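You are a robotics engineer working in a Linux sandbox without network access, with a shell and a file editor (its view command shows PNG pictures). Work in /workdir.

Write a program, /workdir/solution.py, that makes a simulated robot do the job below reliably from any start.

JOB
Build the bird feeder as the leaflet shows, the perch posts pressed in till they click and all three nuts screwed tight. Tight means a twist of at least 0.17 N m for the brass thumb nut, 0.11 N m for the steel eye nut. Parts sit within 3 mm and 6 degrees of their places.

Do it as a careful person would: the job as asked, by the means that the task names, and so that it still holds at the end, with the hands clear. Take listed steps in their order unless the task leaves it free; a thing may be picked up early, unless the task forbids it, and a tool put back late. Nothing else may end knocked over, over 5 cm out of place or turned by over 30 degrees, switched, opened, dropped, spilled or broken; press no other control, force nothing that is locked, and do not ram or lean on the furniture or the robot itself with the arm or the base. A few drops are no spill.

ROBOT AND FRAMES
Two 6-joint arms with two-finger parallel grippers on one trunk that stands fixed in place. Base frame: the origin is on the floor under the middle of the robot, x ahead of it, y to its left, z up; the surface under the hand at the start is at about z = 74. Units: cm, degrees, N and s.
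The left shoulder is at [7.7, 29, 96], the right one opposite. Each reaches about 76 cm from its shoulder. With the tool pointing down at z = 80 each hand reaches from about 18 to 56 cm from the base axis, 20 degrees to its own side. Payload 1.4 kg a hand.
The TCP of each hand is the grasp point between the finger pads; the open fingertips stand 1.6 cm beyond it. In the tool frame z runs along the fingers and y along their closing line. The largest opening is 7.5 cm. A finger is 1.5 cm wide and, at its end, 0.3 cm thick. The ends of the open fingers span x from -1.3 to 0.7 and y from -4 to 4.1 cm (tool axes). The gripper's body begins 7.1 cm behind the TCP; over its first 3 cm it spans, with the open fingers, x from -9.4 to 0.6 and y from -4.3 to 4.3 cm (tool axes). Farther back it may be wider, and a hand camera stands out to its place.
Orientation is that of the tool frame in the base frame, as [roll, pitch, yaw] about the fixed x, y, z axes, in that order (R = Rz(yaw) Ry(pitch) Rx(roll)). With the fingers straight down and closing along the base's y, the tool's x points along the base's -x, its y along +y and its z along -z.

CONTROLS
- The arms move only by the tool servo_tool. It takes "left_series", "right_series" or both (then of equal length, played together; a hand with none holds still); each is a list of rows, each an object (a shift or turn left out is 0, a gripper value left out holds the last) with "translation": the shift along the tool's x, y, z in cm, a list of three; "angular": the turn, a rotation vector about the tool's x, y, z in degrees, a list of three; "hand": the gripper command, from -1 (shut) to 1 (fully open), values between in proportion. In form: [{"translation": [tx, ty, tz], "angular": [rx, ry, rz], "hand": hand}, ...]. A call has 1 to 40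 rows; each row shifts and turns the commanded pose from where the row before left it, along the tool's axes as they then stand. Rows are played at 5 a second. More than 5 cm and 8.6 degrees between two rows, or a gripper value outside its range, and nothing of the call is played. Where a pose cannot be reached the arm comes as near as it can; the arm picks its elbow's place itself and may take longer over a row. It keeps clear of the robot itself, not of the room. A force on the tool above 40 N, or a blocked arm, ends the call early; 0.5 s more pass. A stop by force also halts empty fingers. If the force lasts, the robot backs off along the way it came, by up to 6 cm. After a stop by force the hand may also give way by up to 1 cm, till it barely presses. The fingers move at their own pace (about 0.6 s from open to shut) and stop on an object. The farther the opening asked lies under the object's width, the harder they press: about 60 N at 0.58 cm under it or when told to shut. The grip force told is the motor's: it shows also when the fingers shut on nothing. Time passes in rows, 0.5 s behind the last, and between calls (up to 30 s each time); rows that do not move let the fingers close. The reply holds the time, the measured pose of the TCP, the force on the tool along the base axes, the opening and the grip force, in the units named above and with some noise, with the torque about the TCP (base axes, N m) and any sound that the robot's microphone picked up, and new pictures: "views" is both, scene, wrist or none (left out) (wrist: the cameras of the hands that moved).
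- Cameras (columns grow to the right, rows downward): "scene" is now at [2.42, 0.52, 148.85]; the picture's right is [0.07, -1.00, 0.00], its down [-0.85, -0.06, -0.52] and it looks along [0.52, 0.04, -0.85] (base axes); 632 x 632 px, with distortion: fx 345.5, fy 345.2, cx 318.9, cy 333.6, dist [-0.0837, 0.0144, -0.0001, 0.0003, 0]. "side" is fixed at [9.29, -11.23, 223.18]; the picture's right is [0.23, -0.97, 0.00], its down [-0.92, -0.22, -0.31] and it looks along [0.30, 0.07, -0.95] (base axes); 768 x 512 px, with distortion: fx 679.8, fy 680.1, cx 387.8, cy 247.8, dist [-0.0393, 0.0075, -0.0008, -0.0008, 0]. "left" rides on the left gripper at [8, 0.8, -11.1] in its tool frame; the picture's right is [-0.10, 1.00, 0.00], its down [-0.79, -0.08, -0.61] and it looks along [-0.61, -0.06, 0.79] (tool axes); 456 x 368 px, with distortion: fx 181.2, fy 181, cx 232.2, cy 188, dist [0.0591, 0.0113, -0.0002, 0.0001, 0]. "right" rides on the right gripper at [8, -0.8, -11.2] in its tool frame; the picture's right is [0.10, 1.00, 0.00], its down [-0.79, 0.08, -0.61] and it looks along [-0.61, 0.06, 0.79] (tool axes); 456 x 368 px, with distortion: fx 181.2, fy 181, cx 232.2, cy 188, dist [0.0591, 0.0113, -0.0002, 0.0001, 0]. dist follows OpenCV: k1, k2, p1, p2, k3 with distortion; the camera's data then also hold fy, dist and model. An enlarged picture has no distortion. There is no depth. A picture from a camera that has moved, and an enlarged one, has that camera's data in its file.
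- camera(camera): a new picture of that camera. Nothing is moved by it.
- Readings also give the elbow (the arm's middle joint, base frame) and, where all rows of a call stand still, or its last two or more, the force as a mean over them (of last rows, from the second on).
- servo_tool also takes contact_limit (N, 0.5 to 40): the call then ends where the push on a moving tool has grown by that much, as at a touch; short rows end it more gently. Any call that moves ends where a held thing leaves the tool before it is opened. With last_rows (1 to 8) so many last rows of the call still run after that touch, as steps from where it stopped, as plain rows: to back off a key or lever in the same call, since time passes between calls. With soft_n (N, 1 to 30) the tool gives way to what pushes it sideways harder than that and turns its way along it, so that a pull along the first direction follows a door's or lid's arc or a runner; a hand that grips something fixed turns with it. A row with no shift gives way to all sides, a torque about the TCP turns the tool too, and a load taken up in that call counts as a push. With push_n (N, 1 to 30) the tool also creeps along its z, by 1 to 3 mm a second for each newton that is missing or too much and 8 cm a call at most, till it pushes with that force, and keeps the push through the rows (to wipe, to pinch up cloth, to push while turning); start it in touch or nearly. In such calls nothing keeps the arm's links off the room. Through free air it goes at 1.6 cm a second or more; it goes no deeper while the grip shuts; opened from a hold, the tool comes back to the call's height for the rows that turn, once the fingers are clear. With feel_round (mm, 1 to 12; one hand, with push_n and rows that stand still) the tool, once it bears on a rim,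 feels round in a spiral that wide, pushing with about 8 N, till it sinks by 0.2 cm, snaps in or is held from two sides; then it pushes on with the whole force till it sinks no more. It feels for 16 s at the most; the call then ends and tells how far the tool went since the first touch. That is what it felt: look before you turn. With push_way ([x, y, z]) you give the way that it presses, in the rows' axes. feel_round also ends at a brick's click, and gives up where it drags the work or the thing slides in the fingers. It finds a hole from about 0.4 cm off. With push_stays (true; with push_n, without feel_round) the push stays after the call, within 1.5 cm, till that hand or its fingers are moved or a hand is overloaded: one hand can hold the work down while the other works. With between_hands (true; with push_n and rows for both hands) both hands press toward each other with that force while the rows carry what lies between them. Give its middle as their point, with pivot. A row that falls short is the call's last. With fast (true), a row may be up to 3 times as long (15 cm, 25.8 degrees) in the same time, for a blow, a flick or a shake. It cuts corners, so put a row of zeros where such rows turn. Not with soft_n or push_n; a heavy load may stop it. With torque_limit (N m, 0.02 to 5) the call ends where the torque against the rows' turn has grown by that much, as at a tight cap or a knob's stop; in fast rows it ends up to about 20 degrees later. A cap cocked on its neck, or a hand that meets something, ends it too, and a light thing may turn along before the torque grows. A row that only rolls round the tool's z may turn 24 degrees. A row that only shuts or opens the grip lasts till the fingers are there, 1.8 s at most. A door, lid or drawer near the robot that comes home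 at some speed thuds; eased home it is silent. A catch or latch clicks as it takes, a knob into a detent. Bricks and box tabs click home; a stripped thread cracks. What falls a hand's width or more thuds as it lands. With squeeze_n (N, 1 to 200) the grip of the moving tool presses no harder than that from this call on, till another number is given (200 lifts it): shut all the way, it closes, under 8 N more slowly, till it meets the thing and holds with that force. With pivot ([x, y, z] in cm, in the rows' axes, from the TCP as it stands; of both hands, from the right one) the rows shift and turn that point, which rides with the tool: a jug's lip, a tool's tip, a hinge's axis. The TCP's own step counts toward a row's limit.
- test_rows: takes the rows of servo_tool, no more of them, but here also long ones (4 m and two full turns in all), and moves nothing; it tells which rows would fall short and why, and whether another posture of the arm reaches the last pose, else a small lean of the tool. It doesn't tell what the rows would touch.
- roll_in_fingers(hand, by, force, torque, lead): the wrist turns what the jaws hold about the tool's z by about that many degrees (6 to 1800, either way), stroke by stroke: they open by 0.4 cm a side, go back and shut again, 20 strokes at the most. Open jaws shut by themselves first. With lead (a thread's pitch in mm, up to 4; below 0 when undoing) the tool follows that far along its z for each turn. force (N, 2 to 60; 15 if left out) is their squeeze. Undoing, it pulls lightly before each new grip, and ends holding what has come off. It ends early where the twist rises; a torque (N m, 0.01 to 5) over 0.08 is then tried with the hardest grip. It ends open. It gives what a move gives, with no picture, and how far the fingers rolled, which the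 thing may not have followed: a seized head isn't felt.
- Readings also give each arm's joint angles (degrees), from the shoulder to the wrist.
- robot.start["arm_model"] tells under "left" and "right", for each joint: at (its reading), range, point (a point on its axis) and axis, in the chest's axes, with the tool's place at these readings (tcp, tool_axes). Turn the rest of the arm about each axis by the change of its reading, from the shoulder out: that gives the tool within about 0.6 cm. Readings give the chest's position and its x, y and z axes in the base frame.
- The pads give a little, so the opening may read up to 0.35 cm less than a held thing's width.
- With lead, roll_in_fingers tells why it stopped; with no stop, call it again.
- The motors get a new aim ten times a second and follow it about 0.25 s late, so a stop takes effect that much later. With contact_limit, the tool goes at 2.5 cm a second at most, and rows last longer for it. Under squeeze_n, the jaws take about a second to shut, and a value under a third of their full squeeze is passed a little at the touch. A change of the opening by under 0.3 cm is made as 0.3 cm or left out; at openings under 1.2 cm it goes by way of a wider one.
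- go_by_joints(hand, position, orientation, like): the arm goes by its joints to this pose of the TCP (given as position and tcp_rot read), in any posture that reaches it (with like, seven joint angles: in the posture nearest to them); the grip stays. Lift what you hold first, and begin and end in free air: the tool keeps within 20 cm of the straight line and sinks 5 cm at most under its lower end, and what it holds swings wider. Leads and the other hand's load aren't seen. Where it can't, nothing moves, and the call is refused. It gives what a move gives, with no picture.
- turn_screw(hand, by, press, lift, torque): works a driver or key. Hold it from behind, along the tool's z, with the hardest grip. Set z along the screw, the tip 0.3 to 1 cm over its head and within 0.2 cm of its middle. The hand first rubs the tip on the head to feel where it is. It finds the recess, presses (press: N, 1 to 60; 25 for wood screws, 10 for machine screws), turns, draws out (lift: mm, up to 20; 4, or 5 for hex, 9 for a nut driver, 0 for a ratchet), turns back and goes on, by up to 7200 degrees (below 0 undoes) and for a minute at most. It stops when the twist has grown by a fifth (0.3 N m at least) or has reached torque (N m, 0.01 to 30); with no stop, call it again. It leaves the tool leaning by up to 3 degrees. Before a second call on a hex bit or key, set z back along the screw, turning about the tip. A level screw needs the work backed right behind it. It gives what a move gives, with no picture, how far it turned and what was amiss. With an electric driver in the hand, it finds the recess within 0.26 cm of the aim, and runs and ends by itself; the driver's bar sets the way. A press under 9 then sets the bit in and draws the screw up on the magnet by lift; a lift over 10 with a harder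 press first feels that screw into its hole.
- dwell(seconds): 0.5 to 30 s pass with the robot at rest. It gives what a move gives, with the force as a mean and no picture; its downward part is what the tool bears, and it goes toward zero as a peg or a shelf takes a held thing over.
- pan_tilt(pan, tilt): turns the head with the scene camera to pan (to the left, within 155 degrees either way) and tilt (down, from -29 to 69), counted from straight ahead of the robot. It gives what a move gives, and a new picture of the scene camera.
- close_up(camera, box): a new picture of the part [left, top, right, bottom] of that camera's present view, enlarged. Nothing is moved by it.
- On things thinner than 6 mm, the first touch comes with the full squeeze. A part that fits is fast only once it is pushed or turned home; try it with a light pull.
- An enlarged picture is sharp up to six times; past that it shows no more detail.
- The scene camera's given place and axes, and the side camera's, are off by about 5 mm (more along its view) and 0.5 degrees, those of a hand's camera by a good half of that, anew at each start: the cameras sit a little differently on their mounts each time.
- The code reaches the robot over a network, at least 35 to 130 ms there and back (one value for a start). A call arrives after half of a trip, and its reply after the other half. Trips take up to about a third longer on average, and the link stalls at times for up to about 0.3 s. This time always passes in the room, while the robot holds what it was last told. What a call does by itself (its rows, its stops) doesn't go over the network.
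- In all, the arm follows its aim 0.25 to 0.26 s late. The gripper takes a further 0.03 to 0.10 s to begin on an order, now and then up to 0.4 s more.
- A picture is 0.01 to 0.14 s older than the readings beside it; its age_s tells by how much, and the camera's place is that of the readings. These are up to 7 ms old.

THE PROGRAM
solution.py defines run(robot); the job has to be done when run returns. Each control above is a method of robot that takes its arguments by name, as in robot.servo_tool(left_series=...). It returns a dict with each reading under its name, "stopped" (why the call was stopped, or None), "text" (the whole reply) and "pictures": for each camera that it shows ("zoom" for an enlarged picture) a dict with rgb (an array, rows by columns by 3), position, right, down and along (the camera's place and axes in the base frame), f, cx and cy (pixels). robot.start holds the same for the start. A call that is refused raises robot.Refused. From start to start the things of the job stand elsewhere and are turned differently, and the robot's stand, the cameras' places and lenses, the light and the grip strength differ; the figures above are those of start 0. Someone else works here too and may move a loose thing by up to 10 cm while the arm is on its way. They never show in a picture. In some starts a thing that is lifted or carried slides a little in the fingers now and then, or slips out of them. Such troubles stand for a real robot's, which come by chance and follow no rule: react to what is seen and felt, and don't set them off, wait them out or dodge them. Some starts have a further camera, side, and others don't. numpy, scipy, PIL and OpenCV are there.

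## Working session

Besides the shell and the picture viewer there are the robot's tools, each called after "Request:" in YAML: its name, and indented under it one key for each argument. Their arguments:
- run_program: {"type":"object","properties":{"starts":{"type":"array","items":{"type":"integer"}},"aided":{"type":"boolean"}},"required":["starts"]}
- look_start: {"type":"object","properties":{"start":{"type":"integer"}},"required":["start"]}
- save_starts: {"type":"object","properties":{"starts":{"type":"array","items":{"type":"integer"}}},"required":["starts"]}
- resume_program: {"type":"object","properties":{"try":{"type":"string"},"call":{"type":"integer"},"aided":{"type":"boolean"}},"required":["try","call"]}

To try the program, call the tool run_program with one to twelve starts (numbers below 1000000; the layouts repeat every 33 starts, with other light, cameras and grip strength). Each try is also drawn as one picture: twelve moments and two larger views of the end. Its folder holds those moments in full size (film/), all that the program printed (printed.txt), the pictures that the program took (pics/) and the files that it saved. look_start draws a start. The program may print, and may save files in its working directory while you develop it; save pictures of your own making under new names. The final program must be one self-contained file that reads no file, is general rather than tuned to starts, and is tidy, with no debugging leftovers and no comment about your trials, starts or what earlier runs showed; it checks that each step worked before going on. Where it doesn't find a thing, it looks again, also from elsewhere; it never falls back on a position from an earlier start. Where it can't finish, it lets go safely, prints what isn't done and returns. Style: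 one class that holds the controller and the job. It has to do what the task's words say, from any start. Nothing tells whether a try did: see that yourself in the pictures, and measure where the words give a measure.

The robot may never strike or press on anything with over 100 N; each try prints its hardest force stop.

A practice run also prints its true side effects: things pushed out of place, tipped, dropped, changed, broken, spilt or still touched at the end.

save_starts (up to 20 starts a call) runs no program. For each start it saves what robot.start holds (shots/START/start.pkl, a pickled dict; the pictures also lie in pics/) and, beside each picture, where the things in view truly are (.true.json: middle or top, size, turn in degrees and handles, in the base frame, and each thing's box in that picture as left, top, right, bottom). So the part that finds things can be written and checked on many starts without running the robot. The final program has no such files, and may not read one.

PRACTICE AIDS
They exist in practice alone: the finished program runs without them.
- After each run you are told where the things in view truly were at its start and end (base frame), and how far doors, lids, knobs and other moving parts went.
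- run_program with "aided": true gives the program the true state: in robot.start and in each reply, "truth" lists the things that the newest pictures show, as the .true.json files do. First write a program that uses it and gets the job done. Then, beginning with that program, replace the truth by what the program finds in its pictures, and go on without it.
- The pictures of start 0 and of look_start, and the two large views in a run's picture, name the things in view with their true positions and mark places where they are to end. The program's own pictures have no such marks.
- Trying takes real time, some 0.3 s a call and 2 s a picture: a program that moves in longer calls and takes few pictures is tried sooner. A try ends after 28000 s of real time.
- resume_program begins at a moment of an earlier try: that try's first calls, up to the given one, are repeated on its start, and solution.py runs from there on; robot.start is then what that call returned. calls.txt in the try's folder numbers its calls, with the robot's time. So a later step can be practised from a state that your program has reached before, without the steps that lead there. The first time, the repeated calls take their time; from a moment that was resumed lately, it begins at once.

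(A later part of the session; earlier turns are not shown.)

```bash
cd /workdir && cat src/35_search.py src/37_watch.py
```

```text
    # ------------------------------------------------------------ finding things

    def learn_table(self, picture):
        """Notes how the table looks to a camera."""
        on_table = np.zeros(picture['rgb'].shape[:2], np.uint8)
        blot(on_table, picture, apply(inv(self.pose(self.eye(picture['camera']))), box((28, 66), (-48, 48), (TABLE,))), 1)
        seen = tones(picture)[on_table > 0][::7]
        seen = seen[seen[:, 0] > np.percentile(seen[:, 0], 85) - 0.5]
        tone = np.median(seen, 0)
        for _ in range(4):
            tone = np.median(seen[np.argsort(np.abs(seen - tone)[:, 1:].sum(1))[:len(seen) // 2]], 0)
        self.table_tone[picture['camera']] = tone

    def learn_extent(self, picture):
        """Notes the usable part of the table: what the things span, and what is seen to be bare in front of them."""
        outline = np.vstack([self.footprint(n, self.pose(n)) for n in self.things])
        ahead = np.arange(max(outline[..., 0].min(), 20), 18, -1.0)
        uv = pixels(picture, apply(inv(self.pose('scene')), box(ahead, range(-36, 37, 4), (TABLE,))))
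        off = sample(tones(picture), uv.reshape(len(ahead), -1, 2)) - self.table_tone['scene']
        bare = (np.abs(off) < [0.35, 0.1, 0.06]).all(2).mean(1) > 0.8
        edge = ahead[np.argmin(np.r_[bare[:-1], False])] + 2
        front = np.float32([[[edge, -36]], [[edge, 36]]])[:2 * (edge < ahead[0])]
        self.table = cv2.convexHull(np.vstack([outline, front]))

    def unexplained(self, picture, things):
        """A mask of what the robot and some known things do not hide."""
        view = inv(self.pose(self.eye(picture['camera'])))
        mask = np.ones(picture['rgb'].shape[:2], np.uint8)
        blot(mask, picture, apply(view, PLATE), 0, 4)
        for name in things:
            T = view @ self.pose(name)
            for piece in self.shape(name)['pieces']:
                blot(mask, picture, apply(T, piece), 0, 1 + 0.3 * picture['f'] / max(T[2, 3], 10))
        for h in SIDE:
            F = self.true_links(h)
            bodies = [apply(F[link], corners) for link, corners, _ in ARM_PIECES[h] + [(6, CARRIAGE, None)] if h != picture['camera']]
            for s in (1, -1):
                bodies.append(apply(F[6] @ shift(0, s * self.width[h] / 2, 0), FINGER_CORNERS * [1, s, 1]))
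            for corners in bodies:
                blot(mask, picture, apply(view, corners), 0, 4 + 0.015 * picture['f'] * (picture['camera'] == 'scene'))
        return mask > 0

    def search(self, picture, names, any_way_up=False, on_floor=False):
        """Looks in a picture for those of the named things whose place is not known: on the table, or
        else on the feeder's floor."""
        camera, view = picture['camera'], self.pose(self.eye(picture['camera']))
        relative = tones(picture) - self.table_tone[camera]
        striking = standing_out(picture, picture['f'] / (1.2 * (view[2, 3] - TABLE)))
        in_area = np.zeros(relative.shape[:2], np.uint8)
        blot(in_area, picture, apply(inv(view), apply(self.pose('floor'), SHAPES['floor']['corners']) if on_floor else AREA), 1)
        likes, matches = {}, {}
        for name in [n for n in names if n not in self.things]:
            shape, colour = self.shape(name), self.shape(name)['colour']
            if colour not in likes:
                likes[colour] = likeness(relative, colour) * (striking if colour in ('steel', 'paper') else 1)
            like, free = likes[colour], self.unexplained(picture, [n for n in self.things if n != 'floor' or not on_floor])
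            places = [T for T in self.slots(name) if name == 'rack' or
                      sample(like, pixels(picture, apply(inv(view) @ T, shape['edges'][None, :, :3]))).mean() > 0.1]
            if any(self.confirm(name, camera, [T], 0.25, 1.5, 0.4) for T in places) or (kind(name) == 'pane' and not any_way_up):
                continue
            ways = rests(name)[:None if any_way_up or kind(name) == 'post' else 1]
            if on_floor:
                ways = [shift(0, 0, SHAPES['floor']['size'][2]) @ T for T in ways]
            elif kind(name) == 'end' and not any_way_up:
                ways = [shift(0, 0, HOLLOW['rack']) @ T for T in ways]
            keys = []
            for area, window in patches(free & (in_area > 0) & (like > 0.4), 3)[:10]:
                scale = picture['f'] / apply(inv(view), ground(picture, view, (window[:2] + window[2:]) / 2, TABLE))[2]
                if area > 0.05 * np.prod(np.sort(shape['size'])[1:]) * scale ** 2:
                    key = (kind(name),) + tuple(window)
                    if key not in matches:
                        matches[key] = match_shape(picture, view, shape, ways, window, like, free)
                    keys += [key] if matches[key] and matches[key][0][0] > 0.45 else []
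            for key in sorted(keys, key=lambda key: 0.2 * self.times_missed(name, matches[key][0][1]) - matches[key][0][0])[:3]:
                poses, best = [], matches[key][0][0]
                for score, T in matches.pop(key):
                    if score > best - 0.15 and all(self.differ(T, other) for other in poses):
                        poses.append(T)
                matches[key] = []
                if self.confirm(name, camera, poses[:4], 0.25 + 0.02 * shape['size'].max(), 4, 0.66 - 0.3 * best):
                    break

    def times_missed(self, name, T):
        """How often a thing of this kind has turned out not to be near a pose."""
        return sum(sort == kind(name) and np.linalg.norm(middle - apply(T, self.shape(name)['middle'])) < 3 for sort, middle in self.mirages)

    def differ(self, A, B):
        far, turned = apart(A, B)
        return far > 0.8 or turned > 20

    def slots(self, name):
        """Free places in the rack or holder where a thing may stand."""
        if name == 'rack':
            return [self.pose(n) @ inv(SLOTS['end'][0]) for n in self.things if kind(n) == 'end']
        stand = STANDS.get(kind(name))
        places = [self.pose(stand) @ T for T in SLOTS[kind(name)]] if stand in self.things else []
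        return [T for T in places if not self.taken(name, T)]

    def taken(self, name, T):
        """Whether a known thing already is where another would be at T."""
        middle = apply(T, self.shape(name)['middle'])
        for other in self.things:
            planes = moved_solids(self.pose(other), self.shape(other)['solids'], 0.25 * (other not in HOLLOW))
            if np.linalg.norm(apply(self.pose(other), self.shape(other)['middle']) - middle) < 1.5 or (planes @ [*middle, 1]).max(1).min() < 0:
                return True
        return False

    def settle_in_stands(self):
        """Ties what stands in a slot to its rack or holder."""
        for name in self.things:
            stand = STANDS.get(kind(name))
            if stand in self.things and self.parent[name] is None:
                for slot in SLOTS[kind(name)]:
                    T = self.nearest_alike(name, self.pose(stand) @ slot, self.pose(name))
                    far, turned = apart(T, self.pose(name))
                    if far < 1.5 and turned < 10:
                        self.loosen(name, spread((0, 0, 0.3), 1))
                        self.attach(name, stand)
                        self.measure(name, stand, inv(self.pose(stand)) @ T, spread((0.15, 0.15, 0.03), 1.5))

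    def nearest_alike(self, name, T, near):
        """Of the poses in which a thing looks as it does at T, the one nearest to another."""
        R = T[:3, :3].T @ near[:3, :3]
        yaw = heading((R[0, 0] + R[1, 1], R[1, 0] - R[0, 1]))
        span = self.shape(name)['headings']
        return T @ turn(2, yaw if kind(name) in ROUND else span * round(yaw / span))

    def confirm(self, name, camera, poses, place, yaw, needed):
        """Takes a close look at some poses that a thing may have, and enters the best if it fits."""
        shape = self.shape(name)
        picture = self.zoom(camera, apply(poses[0], shape['corners']), 1.5)
        if picture is None:
            return False
        fits = [self.fit(picture, name, T, level_spread(T, shape['middle'], place, yaw)) for T in poses]
        scores = [f['score'] + 0.15 * (f['colour'] - 0.6) - 0.3 * (1 - f['part']) ** 2 for f in fits]
        best = int(np.argmax(scores))
        found = fits[best]
        self.note('confirm', name, np.round(scores, 2), 'needs %.2f colour %.2f part %.2f' % (needed, found['colour'], found['part']))
        if scores[best] < max(needed, 0.38) or found['part'] < 0.25 or found['colour'] < 0.15 - 0.09 * (found['score'] > 0.65) \
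                or self.taken(name, self.pose(self.eye(camera)) @ found['pose']):
            return False
        self.enter(name, poses[best], level_spread(poses[best], shape['middle'], 2, 15))
        self.things.append(name)
        self.accept(picture, name, found)
        self.settle_in_stands()
        for k, u in enumerate((7.4, -7.4) if name == 'floor' and 'rod 1' not in self.things else ()):
            self.things.append(f'rod {k + 1}')
            self.seated(f'rod {k + 1}', shift(u, 0, 0), spread((0.02, 0.02, 0.03), 0.05))
        return True

    def seated(self, name, place, play):
        self.seat[name] = place
        self.enter(name, place, play, 'floor')

    def survey(self):
        """One sharp picture of the whole work area from the head."""
        tiles = [self.zoom('scene', box(x, y, (TABLE,))) for x in ((16, 46), (46, 88)) for y in ((-58, -20), (-20, 20), (20, 58))]
        return mosaic(self.zoom('scene', np.vstack([AREA, [[92, 0, 102]]])), tiles)

    def forget(self, name):
        self.things.remove(name)
        self.mirages.append((kind(name), apply(self.pose(name), self.shape(name)['middle'])))
        self.seat.pop(name, None)
        self.fast.discard(name)
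        self.enter(name, self.pose(name), spread(1, 1))

    def take_stock(self):
        """Parks the arms, checks from the head that things are where they were, and looks for the others."""
        for hand in SIDE:
            self.park(hand)
        picture = self.survey()
        for name in [n for n in self.things if kind(n) not in ('rod', 'leaflet') and self.parent[n] not in SIDE]:
            if name in HOLLOW:
                self.follow(name)
            elif self.refit(picture, name) is False and self.inspect('scene', name) is False:
                self.forget(name)
        self.search_thoroughly(picture, THINGS)
        self.note('survey', picture)

    def search_thoroughly(self, picture, names):
        """Searches for things as they are laid out, and for those that were lost also as they may have fallen."""
        self.search(picture, names)
        for on_floor in (False, True):
            lost = [n for n in names if n in self.value and n not in self.things]
            if lost and 'floor' in self.things:
                self.search(picture, lost, True, on_floor)

    def table_points(self):
        """Points just over the bare table, and which of them the head cannot see well."""
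        P = box(range(17, 82, 2), range(-54, 55, 2), (TABLE + 0.7,))
        for name in [n for n in self.things if self.parent[n] is None]:
            P = P[gaps_between(P[:, None, :2], self.footprint(name, self.pose(name))[:, 0]) > 0.7]
        view = inv(self.pose('scene'))
        solids = [moved_solids(view @ self.pose(n), self.shape(n)['solids'], 0.4) for n in self.things if self.parent[n] not in SIDE]
        return P, hidden(apply(view, P), np.concatenate(solids + [moved_solids(view, PLATE_SOLID, 1.0)]))

    def viewpoints(self, points):
        """Postures for a look with a hand's camera, as (hand, joint readings, which of some points it sees)."""
        obstacles, found = self.obstacles(), []
        for hand, s in SIDE.items():
            T = np.array([shift(6, 30 * s, z) @ turn(2, -s * swing) @ shift(out) @ turn(1, 180 - lean) @ turn(2, roll)
                          for z, swing, out, lean, roll in itertools.product(
                              (96, 104), range(-30, 81, 15), (24, 34, 44, 54, 62), (0, 25, 50), (0, 70, -70))])
            T = T[joint_room(self.angles_for(hand, T)) > 5]
            for tool in T[np.minimum(*self.clearances(hand, T, 7.5, obstacles)) > 2.5] if not self.held(hand) else []:
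                view = inv(tool @ self.value[hand + ' eye'])
                P = apply(view, points)
                seen = (np.abs(P[:, 0]) < 0.9 * P[:, 2]) & (np.abs(P[:, 1] + 0.25 * P[:, 2]) < 0.55 * P[:, 2])
                seen &= np.linalg.norm(P, axis=1) < 40
                if seen.any():
                    solids = [moved_solids(view, np.array([o[2] for o in obstacles]), 0.3), moved_solids(view @ tool, gripper_solids(7.5), 0.3)]
                    seen[seen] = ~hidden(P[seen], np.concatenate(solids))
                    found.append((hand, self.angles_for(hand, tool), seen))
        return found

    def hunt(self, names):
        """Looks for one of some things: from the head, then with the hands, first where the head cannot see."""
        self.take_stock()
        points, blind = self.table_points()
        worth, views = np.where(blind, 1, 0.03), []
        for _ in range(14):
            if any(n in self.things for n in names):
                return
            views = views or self.viewpoints(points)
            hand, q, seen = max(views, key=lambda view: worth[view[2]].sum())
            self.park(OTHER[hand])
            self.go(hand, q, 7.5)
            self.look_around(hand)
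            best = points[seen & (worth >= 0.5 * worth[seen].max())]
            for side in (best[best[:, 1] <= np.median(best[:, 1])], best[best[:, 1] > np.median(best[:, 1])]):
                picture = self.zoom(hand, side, 4)
                if picture is not None:
                    self.search_thoroughly(picture, THINGS)
                    self.note('hunted', picture)
            worth[seen] *= 0.01
        raise Trouble(f'no {kind(names[0])} is to be seen')

    # ------------------------------------------------------------ keeping track of things

    def refit(self, picture, name, keen=False):
        """Brings a thing's pose up to date from a picture.  The head also seeks round about for a loose
        thing that fits badly; with `keen`, any camera does for any thing.  True if it was seen, False if it
        is not there, None if the picture cannot tell."""
        found, slack, widened = self.fit(picture, name), self.slack(name), 0
        roams = (keen or (picture['camera'] == 'scene' and self.parent[name] is None)) and not self.edge_on(picture, name)
        for scale, count, score in ((1, 25, 0.55), (12, 60, 0.65)) if roams else ():
            if found['count'] >= 8 and (found['score'] < 0.72 or (keen and scale == 1)):
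                wider = self.fit(picture, name, extra=scale * slack)
                if wider['score'] > max(found['score'] + 0.06, score) and wider['count'] >= count:
                    found, widened = wider, scale
        self.note('fit', name, picture, found)
        if found['count'] < 20 or found['part'] < 0.08:
            return None
        if found['score'] < 0.38:
            return False if found['part'] > 0.4 else None
        if found['score'] < 0.4 + 0.01 * min(found['odd'], 35) + 0.15 * (kind(name) in ('pane', 'rod')):
            return None
        if name not in SIDE and (widened or found['odd'] > 20):
            self.loosen(name, max(widened, 0.1) * slack)
        if picture['camera'] in SIDE and found['odd'] > 20 and self.parent.get(name) not in SIDE:
            self.loosen(picture['camera'] + ' local', spread(0.1, 0.15))
        self.accept(picture, name, found)
        return True

    def slack(self, name):
        """How far a thing may slide unnoticed: on the table, in the fingers, or in its seat."""
        if name in SIDE or kind(name) == 'rod':
            return np.zeros((6, 6))
        if self.parent[name] in SIDE:
            A = adjoint(inv(self.value[name]) @ shift(0, 0, 0.5))
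            return A @ spread((0.4, 0.03, 0.4), (1, 8, 1)) @ A.T
        if self.parent[name]:
            return spread(0.15, 1.5)
        return level_spread(self.pose(name), self.shape(name)['middle'], 0.6, 40 / self.shape(name)['size'].max(), 0.01, 0.05)

    def inspect(self, camera, name, also=(), margin=1.2):
        """Takes a close look at a thing, and at some others beside it."""
        picture = self.zoom(camera, apply(self.pose(name), self.shape(name)['corners']), margin)
        if picture is None:
            return None
        for other in also:
            self.refit(picture, other)
        return self.refit(picture, name, True)

    def follow(self, name):
        """Keeps track of the floor or the rack from the head, however far it has been shifted."""
        T, shape = self.pose(name), self.shape(name)
        self.loosen(name, level_spread(T, shape['middle'], 0.03, 0.1, 0, 0))
        if self.inspect('scene', name, margin=2.5) is not False:
            return
        picture, fits = self.zoom('scene', apply(T, shape['corners']), 11), []
        for way in box(*[np.arange(-10.5, 11, 3.5)] * 2, (0,)):
            self.value[name] = shift(*way) @ T
            fits.append(self.fit(picture, name, extra=level_spread(T, shape['middle'], 1.8, 8)))
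        self.value[name] = T
        found = max(fits, key=lambda f: f['score'] * (f['part'] > 0.2))
        if found['score'] < 0.55:
            raise Trouble(f'the {name} is not to be seen')
        self.loosen(name, level_spread(T, shape['middle'], 10, 20, 0.01, 0.05))
        self.accept(picture, name, found)
        raise Trouble(f'the {name} has been moved')

    def look_around(self, hand):
        """Tells where a hand is from all that its camera sees."""
        eye = hand + ' eye'
        picture = self.zoom(hand, apply(self.pose(eye), box((-9, 9), (-8, 3), (10,))), 0)
        if hand not in self.table_tone:
            self.learn_table(picture)
        standing = {n: T for n, T in self.in_view(picture).items() if not self.carrier(n)}
        floor, at_hand = inv(self.pose(eye)) @ self.pose('floor'), adjoint(inv(self.pose('floor')) @ self.pose(hand))
        for scale in (2, 10) if standing else ():
            shape = scenery([(inv(floor) @ T, self.shape(n)) for n, T in standing.items()])
            cov = scale * (self.doubt('floor', eye) + at_hand @ spread(0.1, 0.2) @ at_hand.T)
            found = fit_pose(picture, shape, floor, cov, self.screens(picture, *standing), self.rng)
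            self.note('around', picture, shape, found, apart(floor, found['pose']))
            if found['score'] > 0.5 and found['count'] > 25:
                self.loosen(hand + ' local', spread(0.1, 0.15) * (found['odd'] > 5))
                self.accept(picture, 'floor', found, at_hand @ spread(0.1, 0.25) @ at_hand.T)
                break
        if 'floor' in standing:
            self.refit(picture, 'floor')

    def learn_fingers(self, hand):
        """Finds how the hand's camera sits, from the open fingers in its picture."""
        picture = self.zoom(hand, apply(self.pose(hand), box((-3, 1), (-5.5, 5.5), (-3, 1.6))), 0.5)
        return self.refit(picture, hand)
```

```bash
cd /workdir && cat src/40_plan.py src/45_choose.py
```

```text
    # ------------------------------------------------------------ keeping clear

    def obstacles(self, skip=(), arm=None):
        """The robot's trunk, the things and perhaps an arm."""
        found = [(corners.min(0), corners.max(0), hull(corners)) for corners in ROBOT_BOXES]
        for name in self.things:
            if name not in skip:
                found += self.solids_at(name, self.pose(name))
        return found + (arm_obstacles(arm, self.true_links(arm), self.width[arm]) if arm else [])

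    def solids_at(self, name, T):
        corners = apply(T, self.shape(name)['bounds'])
        return list(zip(corners.min(1), corners.max(1), moved_solids(T, self.shape(name)['solids'])))

    def links_at(self, hand, T):
        base = self.value[hand + ' base']
        return [base @ F for F in links(hand, np.nan_to_num(joint_angles(hand, inv(base) @ T)))]

    def clearances(self, hand, T, width, obstacles, load=None):
        """The least gaps, up to 3 cm, at many tool poses: of the fingers with their load (points in the
        tool frame), and of the rest of the arm."""
        F, (fingers, body) = self.links_at(hand, T), gripper_gaps(hand, T, width, obstacles)
        if load is not None:
            fingers = np.minimum(fingers, gaps(carried(T, load), np.zeros(len(load)), obstacles))
        arm = np.concatenate([carried(F[link], balls) for link, balls in ARM_BALLS.items()], 1)
        balls = np.vstack([CARRIAGE_BALLS, MOTOR_BALLS[hand]])
        own = (carried(T, balls) - F[1][:, None, :3, 3]) @ F[1][:, :3, :3]
        own[..., 2] -= np.clip(own[..., 2], 0, 26.4)
        to_upper_arm = (np.linalg.norm(own, axis=2) - balls[:, 3]).min(1) - 5.4
        return fingers, np.min([body, gaps(arm, np.vstack(list(ARM_BALLS.values()))[:, 3], obstacles), to_upper_arm], 0)

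    def tools_at(self, hand, Q):
        """True tool poses for many sets of readings, with the present sag."""
        return self.value[hand + ' base'] @ links(hand, Q + self.joint_errors(hand, self.angles[hand]))[-1]

    def leeway(self, hand, Q, ends, width, obstacles, load, margin):
        """For many sets of readings on a way between two ends: the gaps, and by how much they exceed what is
        needed.  That is some margin, but less near an end that is tight itself."""
        Q = np.vstack([ends, Q])
        T, room, out = self.tools_at(hand, Q), joint_room(Q), wrist_reach(Q)
        fine = (room > min(2, room[:2].min() - 0.1)) & (out > min(12, out[:2].min() - 0.1))
        gap = np.full(len(Q), -9.0)
        gap[fine] = np.minimum(*self.clearances(hand, T[fine], width, obstacles, load))
        away = np.linalg.norm(T[:, None, :3, 3] - T[:2, :3, 3], axis=2)
        return gap[2:], (gap - np.minimum(margin, (gap[:2] - 0.15 + 0.15 * away).min(1)))[2:]

    def route(self, hand, start, goal, width, obstacles, load=None, margin=1.5):
        """Joint readings to pass on a free way between two postures, or None."""
        def free_part(a, b):
            """How far along the way from a to b it is free."""
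            Q = np.linspace(a, b, 2 + int(np.abs((b - a) * SWEEP).sum() / 1.5))
            blocked = np.flatnonzero(self.leeway(hand, Q, [start, goal], width, obstacles, load, margin)[1] < 0)
            return 1.0 if not len(blocked) else max(0, blocked[0] - 2) / (len(Q) - 1)

        if free_part(start, goal) == 1:
            return [goal]
        trees = [[(start, None)], [(goal, None)]]
        for k in range(300):
            aim = start + (goal - start) * self.rng.random() + self.rng.normal(0, 8 + k / 4, 6) * [1, 1, 1, 1, 0.7, 1]
            aim += [0, -12, -4, 8, 0, 0]
            tips = []
            for tree in trees[::1 if k % 2 else -1]:
                near = min(tree, key=lambda node: np.abs((node[0] - aim) * SWEEP).sum())
                part = free_part(near[0], aim)
                if part == 0:
                    break
                aim = near[0] + part * (aim - near[0])
                tree.append((aim, near))
                tips.append(tree[-1])
            if len(tips) == 2 and part == 1:
                first, second = (list(branch(tip)) for tip in tips[::1 if k % 2 else -1])
                return shortened(first[::-1] + second[1:], lambda a, b: free_part(a, b) == 1, self.rng)[1:]
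        return None

    def low_route(self, hand, start, goal, width, obstacles, load):
        """Like route, but it keeps a load low and away from the table's rim, where a fall does least harm."""
        first, last = self.tools_at(hand, np.array([start, goal]))[:, :3, 3]
        count = 3 + int(max(np.linalg.norm((last - first)[:2]) / 2, np.abs(goal - start).max() / 9))
        climb = int(round((last - first)[2] / 2))
        across, levels = range(-7, 8), range(min(climb, 0), max(climb, 0) + 8)
        T = np.tile(self.tools_at(hand, np.linspace(start, goal, count))[:, None], (1, len(across) * len(levels), 1, 1))
        offsets = box((0,), across, levels) @ turn(2, heading(last - first))[:3, :3].T
        T[..., :3, 3] = np.linspace(first, last - 2 * climb * UP, count)[:, None] + 2 * offsets
        T, grid = T.reshape(-1, 4, 4), (count, len(across), len(levels))
        Q = np.nan_to_num(self.angles_for(hand, T @ self.value[hand + ' local']))
        ends = [np.ravel_multi_index((i, 7, levels.index(k)), grid) for i, k in ((0, 0), (count - 1, climb))]
        Q[ends] = start, goal
        gap, spare = self.leeway(hand, Q, [start, goal], width, obstacles, load, 1.8)
        risk = 0.25 * (T[:, 2, 3] - min(first[2], last[2])) + 0.2 * np.maximum(31 - T[:, 0, 3], 0) + 0.2 * np.maximum(np.abs(T[:, 1, 3]) - 44, 0)
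        cost = np.where(spare >= 0, 1 + risk + 3 * (3 - gap) ** 2, np.inf)
        for _ in range(6):
            path = cheapest_path(cost.reshape(grid), *ends)
            if path is None:
                break
            between = np.linspace(Q[path[:-1]], Q[path[1:]], 3, endpoint=False, axis=1)
            spare = self.leeway(hand, between.reshape(-1, 6), [start, goal], width, obstacles, load, 1.6)[1].reshape(-1, 3).min(1)
            if spare.min() > -0.15:
                return list(Q[path[1:]])
            cost[[k for k in path[1:][spare <= -0.15] if k not in ends]] = np.inf
        return None

    # ------------------------------------------------------------ choosing hand, grip and place

    def reach_cost(self, hand, T, lifts):
        """How awkward many tool poses are, with the same ones raised; infinite out of reach."""
        room = np.min([joint_room(self.angles_for(hand, raised(T, z))) for z in lifts], 0)
        return np.where(room > 3, np.maximum(14 - room, 0) ** 2 / 60 + 1.6 * (1 + T[..., 2, 2]), np.inf)

    def crowding_cost(self, hand, T, widths, obstacles, lifts):
        """How tight it is at many tool poses and above them; infinite where the arm has no room."""
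        cost = np.zeros(len(T))
        for z in lifts:
            i = np.flatnonzero(cost < np.inf)
            if len(i):
                fingers, body = self.clearances(hand, raised(T[i], z), widths[i], obstacles)
                tight = np.maximum(1.6 - body, 0) ** 2 + 4 * np.maximum(0.13 - fingers, 0)
                cost[i] = np.where((fingers > 0.04) & (body > 0.35), np.maximum(cost[i], tight), np.inf)
        return cost

    def stances(self, hand, T, widths, obstacles, lifts, extra=0.0):
        """Tool poses to choose from, a row for each grasp.  Their crowding is worked out only when needed."""
        return dict(hand=hand, poses=T, widths=np.broadcast_to(widths, T.shape[:2]), obstacles=obstacles, lifts=lifts,
                    cost=self.reach_cost(hand, T, (0, lifts[-1])) + extra, checked=np.zeros(T.shape[:2], bool))

    def cheapest(self, costs, stages, limit=np.inf):
        """The least cost, under a limit, of a grasp with one of its stances at each stage; gives it with
        the grasp's row and the stances' columns, or None."""
        while len(costs):
            total = costs + sum(stage['cost'].min(1) for stage in stages)
            best = np.argsort(total)[:min(60, np.count_nonzero(total < limit))]
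            if not len(best):
                break
            columns = [stage['cost'][best].argmin(1) for stage in stages]
            for stage, column in zip(stages, columns):
                fresh = ~stage['checked'][best, column]
                if fresh[0]:
                    i = best[fresh], column[fresh]
                    stage['cost'][i] += self.crowding_cost(stage['hand'], stage['poses'][i], stage['widths'][i],
                                                           stage['obstacles'], stage['lifts'])
                    stage['checked'][i] = True
                    break
            else:
                return total[best[0]], best[0], [column[0] for column in columns]
        return None

    def free_places(self, name):
        """The places on the floor that a part of this kind may still go to."""
        taken = [self.seat[n] for n in self.seat if kind(n) == kind(name)]
        return [T for T in PLACES[kind(name)].poses if all(apart(T, other)[0] > 1 for other in taken)]

    def fitting_goal(self, name):
        """The poses in which a part may be put into the feeder."""
        _, keep_above, rises, _ = PLACES[kind(name)]
        tips = [shift(0, 0, 0.17) @ turn(0, a) for a in (5, -5)] if name == 'wedge' else [np.eye(4)]
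        turns = alike('thumb' if kind(name) in NUTS else name)
        poses = np.concatenate([self.pose('floor') @ T @ tip @ turns for T in self.free_places(name) for tip in tips])
        return dict(fits=True, poses=poses, plane=(UP, keep_above), extra=0.0,
                    lifts=(0, 1.5, max(4, rises[0] / 2), max(4, rises[0] + 1.5)))

    def leaving(self, name, hand, G, widths, goal):
        """The stances in which a hand may let go of a part at a goal."""
        T = goal['poses'][None] @ G[:, None]
        extra = goal['extra'] + (6 if goal['fits'] else 1) * np.maximum(T[..., 2, :3] @ SIGHT + 0.68, 0)
        if goal['fits'] and kind(name) in NUTS:    # the first stroke has to be made with the same grip
            stroke = 15 * run_lengths((joint_room(self.angles_for(hand, T)) > 4).reshape(len(G), -1, 24)).reshape(extra.shape)
            lean = np.arccos(np.clip(-T[..., 2, 2], -1, 1)) / DEG
            extra += np.where((stroke > 120) & (lean < 27), 0.01 * np.maximum(210 - stroke, 0) + 0.04 * lean, np.inf)
        return self.stances(hand, T, np.maximum(widths + 0.45, 1.25)[:, None], self.obstacles([name]), goal['lifts'], extra)

    def placing_cost(self, name):
        """The least cost of putting a part into the feeder, however it has to lie for that."""
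        goal = self.fitting_goal(name)
        G, widths, costs = grasps(name, [goal['plane']] + [ground_under(rests(name)[0], 0)] * (name != 'eye'))
        options = [self.cheapest(costs, [self.leaving(name, hand, G, widths, goal)]) for hand in SIDE]
        return min([option[0] for option in options if option], default=np.inf)

    def best_move(self, name, source, goal, slant=False, limit=np.inf):
        """The best way to take a part from a pose to a goal, or None.  The goal keeps what holds for all
        sources of one attitude."""
        attitude = tuple(np.round(source[2, :3], 1))
        if attitude not in goal:
            G, widths, costs = grasps(name, [ground_under(source), goal['plane']])
            costs = costs + 0.5 * self.setbacks * self.rng.random(len(G))
            goal[attitude] = G, widths, costs, [self.leaving(name, hand, G, widths, goal) for hand in SIDE if len(G)]
        G, widths, costs, ends = goal[attitude]
        best = None
        for end in ends:
            usable = np.flatnonzero(costs + end['cost'].min(1) < limit)
            if not len(usable):
                continue
            T, openings, extra = self.approaches(name, source, G[usable], widths[usable], slant)
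            start = self.stances(end['hand'], T, openings, end['obstacles'] + self.solids_at(name, source), (0, 1.5, 4), extra)
            some = some_rows(end, usable)
            found = self.cheapest(costs[usable], [start, some], limit)
            end['cost'][usable], end['checked'][usable] = some['cost'], some['checked']
            if found:
                limit, g, (s, t) = found
                best = dict(name=name, hand=end['hand'], cost=limit, grasp=G[usable[g]], width=widths[usable[g]], goal=goal,
                            reach=inv(source) @ T[g, s], opening=openings[g, s], target=goal['poses'][t])
        return best

    def best_hold(self, name, choices, obstacles, slant=False, way=None):
        """The best of some grasps (poses, widths, costs) to take hold of a thing where it is, and perhaps
        to drag it some way; or None."""
        G, widths, costs = choices
        source, best = self.pose(name), None
        T, openings, extra = self.approaches(name, source, G, widths, slant)
        costs, each = (costs[:, None] + extra).ravel() + 0.5 * self.setbacks * self.rng.random(extra.size), T.shape[1]
        T, openings = T.reshape(-1, 1, 4, 4), openings.reshape(-1, 1)
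        for hand in SIDE if len(G) else ():
            stages = [self.stances(hand, T, openings, obstacles, (0, 1.5, 4))]
            if way is not None:
                stages.append(self.stances(hand, shift(*way) @ T, openings, self.obstacles(self.group(name)), (0, 4)))
            found = self.cheapest(costs, stages, best['cost'] if best else np.inf)
            if found:
                cost, k, _ = found
                best = dict(name=name, hand=hand, cost=cost, grasp=G[k // each], width=widths[k // each],
                            reach=inv(source) @ T[k, 0], opening=openings[k, 0])
        return best

    def best_relay(self, name, giver, grasp, width):
        """The best way to pass a part, which one hand has at some grasp, to the other hand, so that it can be put
        into the feeder; or None."""
        hand, goal, obstacles = OTHER[giver], self.fitting_goal(name), self.obstacles([name])
        G, widths, costs = map(np.concatenate, zip(*[grasps(name, [goal['plane']], pads) for pads in (PAD, PAD[2:], PAD[5:])]))
        aloft = shift(0, 0, 200)
        for opening, back in itertools.product((width, width + 0.8), (0, 3)):
            fingers, body = gripper_gaps(hand, aloft @ G @ shift(0, 0, -back), widths + 1.1, gripper_obstacles(giver, aloft @ grasp, opening))
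            costs = np.where((body > 1.5) & (fingers > 0.3), costs + 2 * np.maximum(0.6 - fingers, 0), np.inf)
        for g in np.flatnonzero(costs < np.inf):
            view = inv(G[g] @ shift(0, 0, -1) @ self.value[hand + ' eye'])
            unseen = hidden(apply(view, self.shape(name)['points']), moved_solids(view @ grasp, gripper_solids(width))).mean()
            costs[g] += 3 * unseen if unseen < 0.5 else np.inf
        end = self.leaving(name, hand, G, widths, goal)
        usable = [g for g in np.argsort(costs + end['cost'].min(1))[:30] if costs[g] + end['cost'][g].min() < np.inf]
        if not usable:
            return None
        T, extra = self.meetings(giver, name, grasp, width, obstacles)
        start = self.stances(hand, (T @ inv(grasp))[None] @ G[usable, None], widths[usable, None] + 1.1, obstacles, (0, 4), extra)
        for _ in range(40):
            found = self.cheapest(costs[usable], [start, some_rows(end, usable)])
            if not found:
                break
            cost, g, (m, _) = found
            other = arm_obstacles(giver, self.links_at(giver, T[m]), width) + self.solids_at(name, T[m] @ inv(grasp))
            fingers, body = self.clearances(hand, np.array([raised(start['poses'][g, m], z) for z in (0, 1.5, 4)]), widths[usable[g]] + 1.1, other)
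            if fingers.min() > 0.25 and body.min() > 1.4:
                return dict(name=name, hand=hand, cost=cost, grasp=G[usable[g]], width=widths[usable[g]], goal=goal,
                            reach=G[usable[g]], opening=min(widths[usable[g]] + 1.1, 7.5), meeting=T[m])
            start['cost'][:, m] = np.inf
        return None

    def meetings(self, hand, name, grasp, width, obstacles):
        """Tool poses in which a hand may hold out a part, with their costs; low ones are better."""
        T = np.tile(np.eye(4), (12000, 1, 1))
        T[:, :3, :3] = Rotation.from_quat(self.rng.normal(size=(len(T), 4))).as_matrix()
        T[:, :3, 3] = self.rng.triangular((24, -25, 78), (32, 0, 78), (50, 25, 104), (len(T), 3))
        T = T[joint_room(self.angles_for(hand, T @ shift(0, 0, -4))) > 3]
        room = joint_room(self.angles_for(hand, T))
        T, room = T[room > 8][:1000], room[room > 8][:1000]
        gap = np.minimum(*self.clearances(hand, T, width, obstacles, apply(inv(grasp), self.shape(name)['corners'])))
        return T, np.where(gap > 2.5, 0.2 * (T[:, 2, 3] - 78) + 0.12 * np.maximum(31 - T[:, 0, 3], 0) + np.maximum(20 - room, 0) ** 2 / 150, np.inf)

    def relayed_move(self, name):
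        """The best way to take up a part that has to be turned over, which takes both hands; or None."""
        G, widths, costs = grasps(name, [ground_under(self.pose(name))])
        for slant in (False,) * 6 + (True,) * 3:
            hold = self.best_hold(name, (G, widths, costs), self.obstacles(), slant)
            onward = hold and self.best_relay(name, hold['hand'], hold['grasp'], hold['width'])
            if onward:
                return dict(hold, cost=hold['cost'] + 0.3 * onward['cost'], goal=onward['goal'], relayed=True)
            if hold:
                costs = np.where([self.differ(g, hold['grasp']) for g in G], costs, np.inf)
        return None

    def group(self, name):
        """A thing with all that it stands in and all that stands in that."""
        root = self.parent[name] or name
        return [n for n in self.things if root in (n, self.parent[n])]

    def approaches(self, name, source, G, widths, slant):
        """Tool poses that lead to some grasps of a thing, square to them or, with `slant`, also askew."""
        skews, tips = [0], [0]
        if slant and (self.parent[name] or name in STANDS.values() or name == 'floor'):
            tips = [0, 3, -3, 6, -6]
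        elif slant:
            skews, tips = [0] if kind(name) in NUTS else [0, 15, -15, 30, -30, 45, -45], [0, 8, -8, 15, -15, 24, -24]
        top = apply(source, self.shape(name)['corners'])[:, 2].max()
        return slanted(source @ G, widths, top - 0.5 * (kind(name) in ('post', 'eye')) - 0.2, skews, tips)

    def footprint(self, name, T):
        return cv2.convexHull(apply(T, self.shape(name)['corners'])[:, :2].astype(np.float32))

    def room_map(self, skip, lanes=(), blind=True):
        """For each square centimetre (x, y + 100), how far it lies from things, lanes, the head's
        blind spots and the table's rim."""
        free = np.zeros((120, 200), np.uint8)
        cv2.fillConvexPoly(free, np.round(self.table[..., ::-1] + [100, 0]).astype(np.int32), 1)
        free = cv2.dilate(free, np.ones((3, 3), np.uint8))
        points, unseen = self.table_points()
        x, y = points[unseen & blind, :2].astype(int).T
        free[x, y + 100] = 0
        for outline in [self.footprint(n, self.pose(n)) for n in self.things if n not in skip] + list(lanes):
            cv2.fillConvexPoly(free, np.round(outline[..., ::-1] + [100, 0]).astype(np.int32), 0)
        return cv2.distanceTransform(free, cv2.DIST_L2, 5) - 0.5

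    def room_at(self, room, name, T):
        x, y = np.round(apply(T, self.shape(name)['edges'][::3, :3])[:, :2] + [0, 100]).astype(int).T
        return room[np.clip(x, 0, 119), np.clip(y, 0, 199)].min()

    def free_spots(self, room, name, count):
        """Well spread places on the table with room round them, those within easy reach first."""
        grid = np.array(list(itertools.product(range(25, 70), range(-48, 49))))
        spare = room[grid[:, 0], grid[:, 1] + 100] - min(self.shape(name)['size'][:2]) / 2
        far = np.hypot(grid[:, 0] - 6, np.abs(grid[:, 1]) - 30)
        spots = []
        for k in np.argsort(0.05 * np.linalg.norm(grid - [30, 0], axis=1) + 0.3 * np.maximum(far - 46, 0) - np.minimum(spare, 4)):
            if spare[k] > 1 and len(spots) < count and all(np.linalg.norm(grid[k] - p) > 7 for p in spots):
                spots.append(grid[k])
        return spots

    def table_goal(self, name, rest, onward, lanes=()):
        """Free poses on the table for a part; with `onward`, each with the cost of taking it on into the feeder."""
        room, fitting, poses, extra = self.room_map([name], lanes), onward and self.fitting_goal(name), [], []
        standing = tilt(rest) < 5
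        for (x, y), yaw in itertools.product(self.free_spots(room, name, 14), range(0, self.shape(name)['headings'] if standing else 360, 20)):
            T = shift(x, y, TABLE) @ turn(2, yaw) @ rest
            spare = self.room_at(room, name, T)
            if spare > 1:
                move = onward and self.best_move(name, T, fitting, limit=min(extra, default=5) + 3)
                poses += list(T @ alike(name)) if standing else [T]
                far = np.hypot(x - 6, abs(y) - 30)
                cost = move['cost'] if move else 9 + 0.3 * max(far - 42, 0) + 0.3 * max(3 - spare, 0)
                extra += [cost] * (len(poses) - len(extra))
        return self.resting_goal(poses or [shift(999, 0, TABLE) @ rest], extra or [0])

    def resting_goal(self, poses, extra):
        return dict(fits=False, poses=np.array(poses), extra=np.array(extra), lifts=(0, 1.5, 4), plane=ground_under(poses[0]))

    def move_to(self, name, goal, limit=np.inf):
        """The best way to take a part from where it is to a goal, askew only if that helps much."""
        move = self.best_move(name, self.pose(name), goal, False, limit)
        if not move or (goal['fits'] and move['cost'] > 4):
            move = self.best_move(name, self.pose(name), goal, True, move['cost'] if move else limit) or move
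        return move

    def plan(self, name):
        """The best next move for a part: into the feeder, or to a place from where that can be done."""
        move = self.move_to(name, self.fitting_goal(name), 9)
        if (move and move['cost'] < 5) or kind(name) == 'pane' or not self.can_take(name):
            return move
        relayed = tilt(self.pose(name)) > 20 and kind(name) != 'post' and self.relayed_move(name)
        if relayed and relayed['cost'] < (move['cost'] if move else 9):
            return relayed
        for rest in self.ways_to_rest(name):
            move = self.move_to(name, self.table_goal(name, rest, True), move['cost'] - 1.5 if move else np.inf) or move
            if move:
                break
        return move

    def ways_to_rest(self, name):
        """The poses in which a part may be put on the table: as it was laid out, else those nearest to its present attitude."""
        first, *others = rests(name)
        return [first] + sorted(others, key=lambda T: -T[2, 2] * self.pose(name)[2, 2] - np.abs(T[2, :2] * self.pose(name)[2, :2]).sum())[:2]

    def can_take(self, name, skip=(), more=()):
        """The best hold on a part where it lies, with some things left out and some obstacles added."""
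        choices = grasps(name, [ground_under(self.pose(name))])
        return self.best_hold(name, choices, self.obstacles(skip) + list(more), True)
```

```bash
cd /workdir && cat src/50_move.py
```

```text
    # ------------------------------------------------------------ travelling

    def go(self, hand, goal, opening=None):
        """Takes an arm through free air to some joint readings; with a load it goes low and slowly."""
        self.anchor(hand)
        name = self.held(hand)
        load = None if name is None else apply(self.value[name], self.shape(name)['points'])
        skip = [n for n in self.things if name and name in (n, self.parent[n])]
        trip = hand, self.angles[hand], goal, max(self.width[hand], opening or 0), self.obstacles(skip, OTHER[hand]), load
        passing = name and self.low_route(*trip)
        self.note('route', name, passing)
        for margin in (2.8, 2.2, 1.6, 1.2, 0.8):
            passing = passing or self.route(*trip, margin)
        if not passing:
            raise Trouble(f'the {hand} arm finds no free way')
        self.insist(self.play({hand: self.joint_way(hand, passing, 2.6 if name else 4.7)}, opening))

    def anchor(self, hand):
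        """Rows count from the commanded pose, which a stop shifts unseen; a move by joints sets it anew."""
        if hand in self.adrift:
            self.adrift.discard(hand)
            T = self.reading[hand]
            with contextlib.suppress(Trouble):
                self.call('go_by_joints', hand=hand, position=T[:3, 3].tolist(), like=self.reply[hand + '_joint angles'],
                          orientation=Rotation.from_matrix(T[:3, :3]).as_euler('xyz', degrees=True).tolist())
                self.command[hand] = T

    def insist(self, trouble):
        if trouble:
            raise Trouble(trouble)

    def travel(self, hand, T, opening=None):
        goal = self.angles_for(hand, T)
        if joint_room(goal) < 0:
            raise Trouble(f'the {hand} arm cannot reach a pose')
        self.go(hand, goal, opening)

    def park(self, hand):
        if np.abs(self.angles[hand] - PARK).max() > 3:
            self.go(hand, PARK)

    def hover(self, hand, T, heights, opening=None):
        """Travels to the first of some heights above a pose that is within reach."""
        height = next((z for z in heights if joint_room(self.angles_for(hand, raised(T, z))) > 2), heights[-1])
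        self.travel(hand, raised(T, height), opening)

    def grip(self, hand, opening, force=None):
        """Opens or shuts the fingers with the arm at rest."""
        self.play({hand: [self.command[hand]]}, opening, **({} if force is None else dict(squeeze_n=force)))

    def nudge(self, hand, T, length=2.0, gain=1.0, **options):
        """Moves the tool toward the true pose T by adding a share of what is missing to the present command."""
        aim = self.command[hand] @ step(gain * delta(self.reading[hand], self.commanded(hand, T)))
        return self.play({hand: straight(self.command[hand], aim, length, 5)}, **options)

    def slide(self, hand, way, length, **options):
        """Shifts the tool by a vector of the room, in rows of some length."""
        return self.nudge(hand, shift(*way) @ self.pose(hand), length, **options)

    def lift(self, hand, height=4.0):
        """Raises the tool by some height, or as much of it as the arm can."""
        heights = [z for z in np.linspace(height, 0.5, 12) if joint_room(self.angles_for(hand, shift(0, 0, z) @ self.pose(hand))) > -3]
        if heights:
            self.insist(self.slide(hand, heights[0] * UP, 1.0))

    def home_in(self, hand, goal, tolerance, tries=4):
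        """Nudges the tool to the true pose goal() until it is near enough."""
        for _ in range(tries):
            far, turned = apart(self.pose(hand), goal())
            if far + 0.05 * turned < tolerance:
                break
            self.insist(self.nudge(hand, goal(), gain=0.7))

    # ------------------------------------------------------------ handling parts

    def make_sure(self, hand, name, planned):
        """Checks that a thing that a hand is about to take is still near the pose that was planned with."""
        seen = [self.inspect(hand, name)]
        if not seen[0]:
            seen.append(self.inspect('scene', name))
        if False in seen and True not in seen:
            if name not in self.seat and name not in HOLLOW and not self.carrier(name):
                self.forget(name)
            raise Trouble(f'{name} is not where it was')
        middle = self.shape(name)['middle']
        if np.linalg.norm(apply(self.pose(name), middle) - apply(planned, middle)) > 1.5:
            raise Trouble(f'{name} has been moved')

    def close_on(self, move):
        """Brings the open fingers round a thing, by sight, and shuts them."""
        hand, name, width, planned = move['hand'], move['name'], move['width'], self.pose(move['name'])

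        def tool(height=0.0):
            return raised(self.pose(name) @ move['reach'], height)

        if not self.carrier(name):
            self.park(OTHER[hand])
        wider = np.minimum(move['opening'] + np.array([1.2, 0.5, 0]) * (name not in HOLLOW), 7.5)
        fingers, body = self.clearances(hand, np.array([tool()] * 3), wider, self.obstacles((), OTHER[hand]))
        self.hover(hand, tool(), (6, 5, 4), wider[np.argmax((fingers > fingers[2] - 0.02) & (body > min(body[2], 1.5) - 0.02))])
        self.look_around(hand)
        self.make_sure(hand, name, planned)
        self.insist(self.glide(hand, tool(1.8)))
        self.make_sure(hand, name, planned)
        self.home_in(hand, lambda: tool(1.8), 0.22, 2)
        back = (tool(1) - tool())[:3, 3]
        free = back @ self.reply[hand + '_force']
        self.insist(self.slide(hand, tool(0.08)[:3, 3] - self.pose(hand)[:3, 3], 0.3))
        self.inspect(hand, name)
        for _ in range(2):
            if back @ self.reply[hand + '_force'] > free + 5:
                self.insist(self.slide(hand, 0.25 * back, 0.3))
                break
            self.home_in(hand, tool, 0.18, 1)
        self.note('before closing', np.round(delta(self.pose(hand), tool()), 2), self.reply[hand + '_force'])
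        for left in (2, 1, 0):
            self.grip(hand, 0, SQUEEZE.get(kind(name), 45))
            self.note('closed', self.width[hand], width)
            if self.width[hand] < width + 0.1 or not left:
                break
            self.grip(hand, self.width[hand] + 0.6)
        if self.width[hand] < 0.55 * width - 0.1:
            raise Trouble(f'the fingers missed {name}')
        self.pinch[hand] = self.width[hand]

    def pick(self, move):
        """Takes a part from where it lies, or out of the other hand."""
        hand, name, giver = move['hand'], move['name'], self.carrier(move['name'])
        self.close_on(move)
        self.take_hold(hand, name, move['grasp'], apart(move['grasp'], move['reach'])[1], -0.45 < self.width[hand] - move['width'] < 0.1)
        if giver:
            self.grip(giver, max(self.width[giver] + 0.8, 1.25))
            self.insist(self.glide(giver, self.pose(giver) @ shift(0, 0, -4), 1.0))
            self.park(giver)
        else:
            self.lift_out(hand)
        if self.inspect(hand, name) is False and not self.inspect('scene', name):
            raise Trouble(f'{name} sits badly in the fingers')
        self.note('in hand', np.round(delta(move['grasp'], inv(self.value[name])) * [1, 1, 1, 57, 57, 57], 2))

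    def hand_over(self, giver):
        """Passes a part to the other hand, which takes it as the feeder needs it."""
        name = self.held(giver)
        move = self.best_relay(name, giver, inv(self.value[name]), self.width[giver])
        if not move:
            raise Trouble(f'{name} sits badly in the fingers')
        self.note('relay', round(move['cost'], 1), move['width'], move['meeting'][:3, 2:].T, move['grasp'][:3, 2:].T)
        self.travel(giver, move['meeting'])
        self.inspect(giver, name)
        self.pick(move)

    def lift_out(self, hand):
        """Raises a hand, so far that what it holds comes clear of any rod or groove."""
        name, height = self.held(hand), 4.0
        for place in PLACES[kind(name)].poses if name and kind(name) in PLACES else ():
            off = (inv(self.pose('floor')) @ self.pose(name) - place)[:3, 3]
            if np.hypot(*off[:2]) < 2:
                height = max(height, PLACES[kind(name)].rises[0] + 1.5 - off[2])
        self.lift(hand, height)

    def take_hold(self, hand, name, grasp, slant, square):
        """Tells the filter that the fingers have shut on a thing, which centres and mostly squares it."""
        self.attach(name, hand)
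        A, pitch = adjoint(grasp), (1 if kind(name) == 'thumb' else 5) + slant
        self.loosen(name, A @ spread((0.05 + slant / 60, 0.5, 0.04 + slant / 100), (5 + slant, pitch / 6, 8 + slant)) @ A.T)
        across = [1, 3, 5]

        def linearise():
            held = self.value[name] @ grasp
            return (adjoint(inv(grasp)) @ self.rates(name, hand))[across], delta(held, np.eye(4))[across]

        self.update(*linearise(), (spread(0.03, 0.6) if square else spread(0.2, 20))[across][:, across], 3, linearise)

    def let_go(self, hand, parent):
        name = self.held(hand)
        self.grip(hand, max(self.width[hand] + 0.5, 1.25))
        self.attach(name, parent)
        self.loosen(name, spread((0.1, 0.1, 0.2), 1.5))

    def destination(self, hand, goal):
        """The best of a goal's poses for a part as it now sits in the fingers, or None."""
        name = self.held(hand)
        higher = dict(goal, poses=shift(0, 0, 0.35) @ goal['poses'])
        found = self.cheapest(np.zeros(1), [self.leaving(name, hand, inv(self.value[name])[None], np.array([self.width[hand]]), higher)])
        return found and goal['poses'][found[2][0]]

    def lay(self, name, rest, near):
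        """Tells the filter that a thing lies on the table as in the pose `rest`, close to another pose."""
        middle, R = self.shape(name)['middle'], near[:3, :3] @ rest[:3, :3].T
        T = turn(2, heading((R[0, 0] + R[1, 1], R[1, 0] - R[0, 1]))) @ rest
        T[:2, 3] += (apply(near, middle) - apply(T, middle))[:2]
        self.enter(name, T, level_spread(T, middle, 0.4, 6))

    def put_down(self, hand, T):
        name = self.held(hand)

        def tool(height=0.0):
            return shift(0, 0, height) @ T @ inv(self.value[name])

        self.hover(hand, tool(), (4, 3, 2))
        self.look_around(hand)
        self.inspect(hand, name)
        self.insist(self.glide(hand, tool(0.5)))
        self.home_in(hand, lambda: tool(0.5), 0.25, 2)
        self.insist(self.slide(hand, (tool(-0.12)[2, 3] - self.pose(hand)[2, 3]) * UP, 0.15))
        self.note('put', np.round(delta(self.pose(name), T), 2), self.reply[hand + '_force'])
        self.let_go(hand, None)
        self.grip(hand, min(self.width[hand] + 0.7, 7.5))
        self.lay(name, T, self.pose(name))
        self.lift(hand)
        self.make_sure(hand, name, self.pose(name))

    def carry_out(self, move):
        self.pick(move)
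        if move.get('relayed'):
            self.hand_over(move['hand'])
        self.deliver(move['name'], move['goal'])

    def deliver(self, name, goal):
        hand = self.carrier(name)
        target = self.destination(hand, goal)
        if target is None:
            raise Trouble(f'{name} sits badly in the fingers')
        (self.fit_in if goal['fits'] else self.put_down)(hand, target)
```

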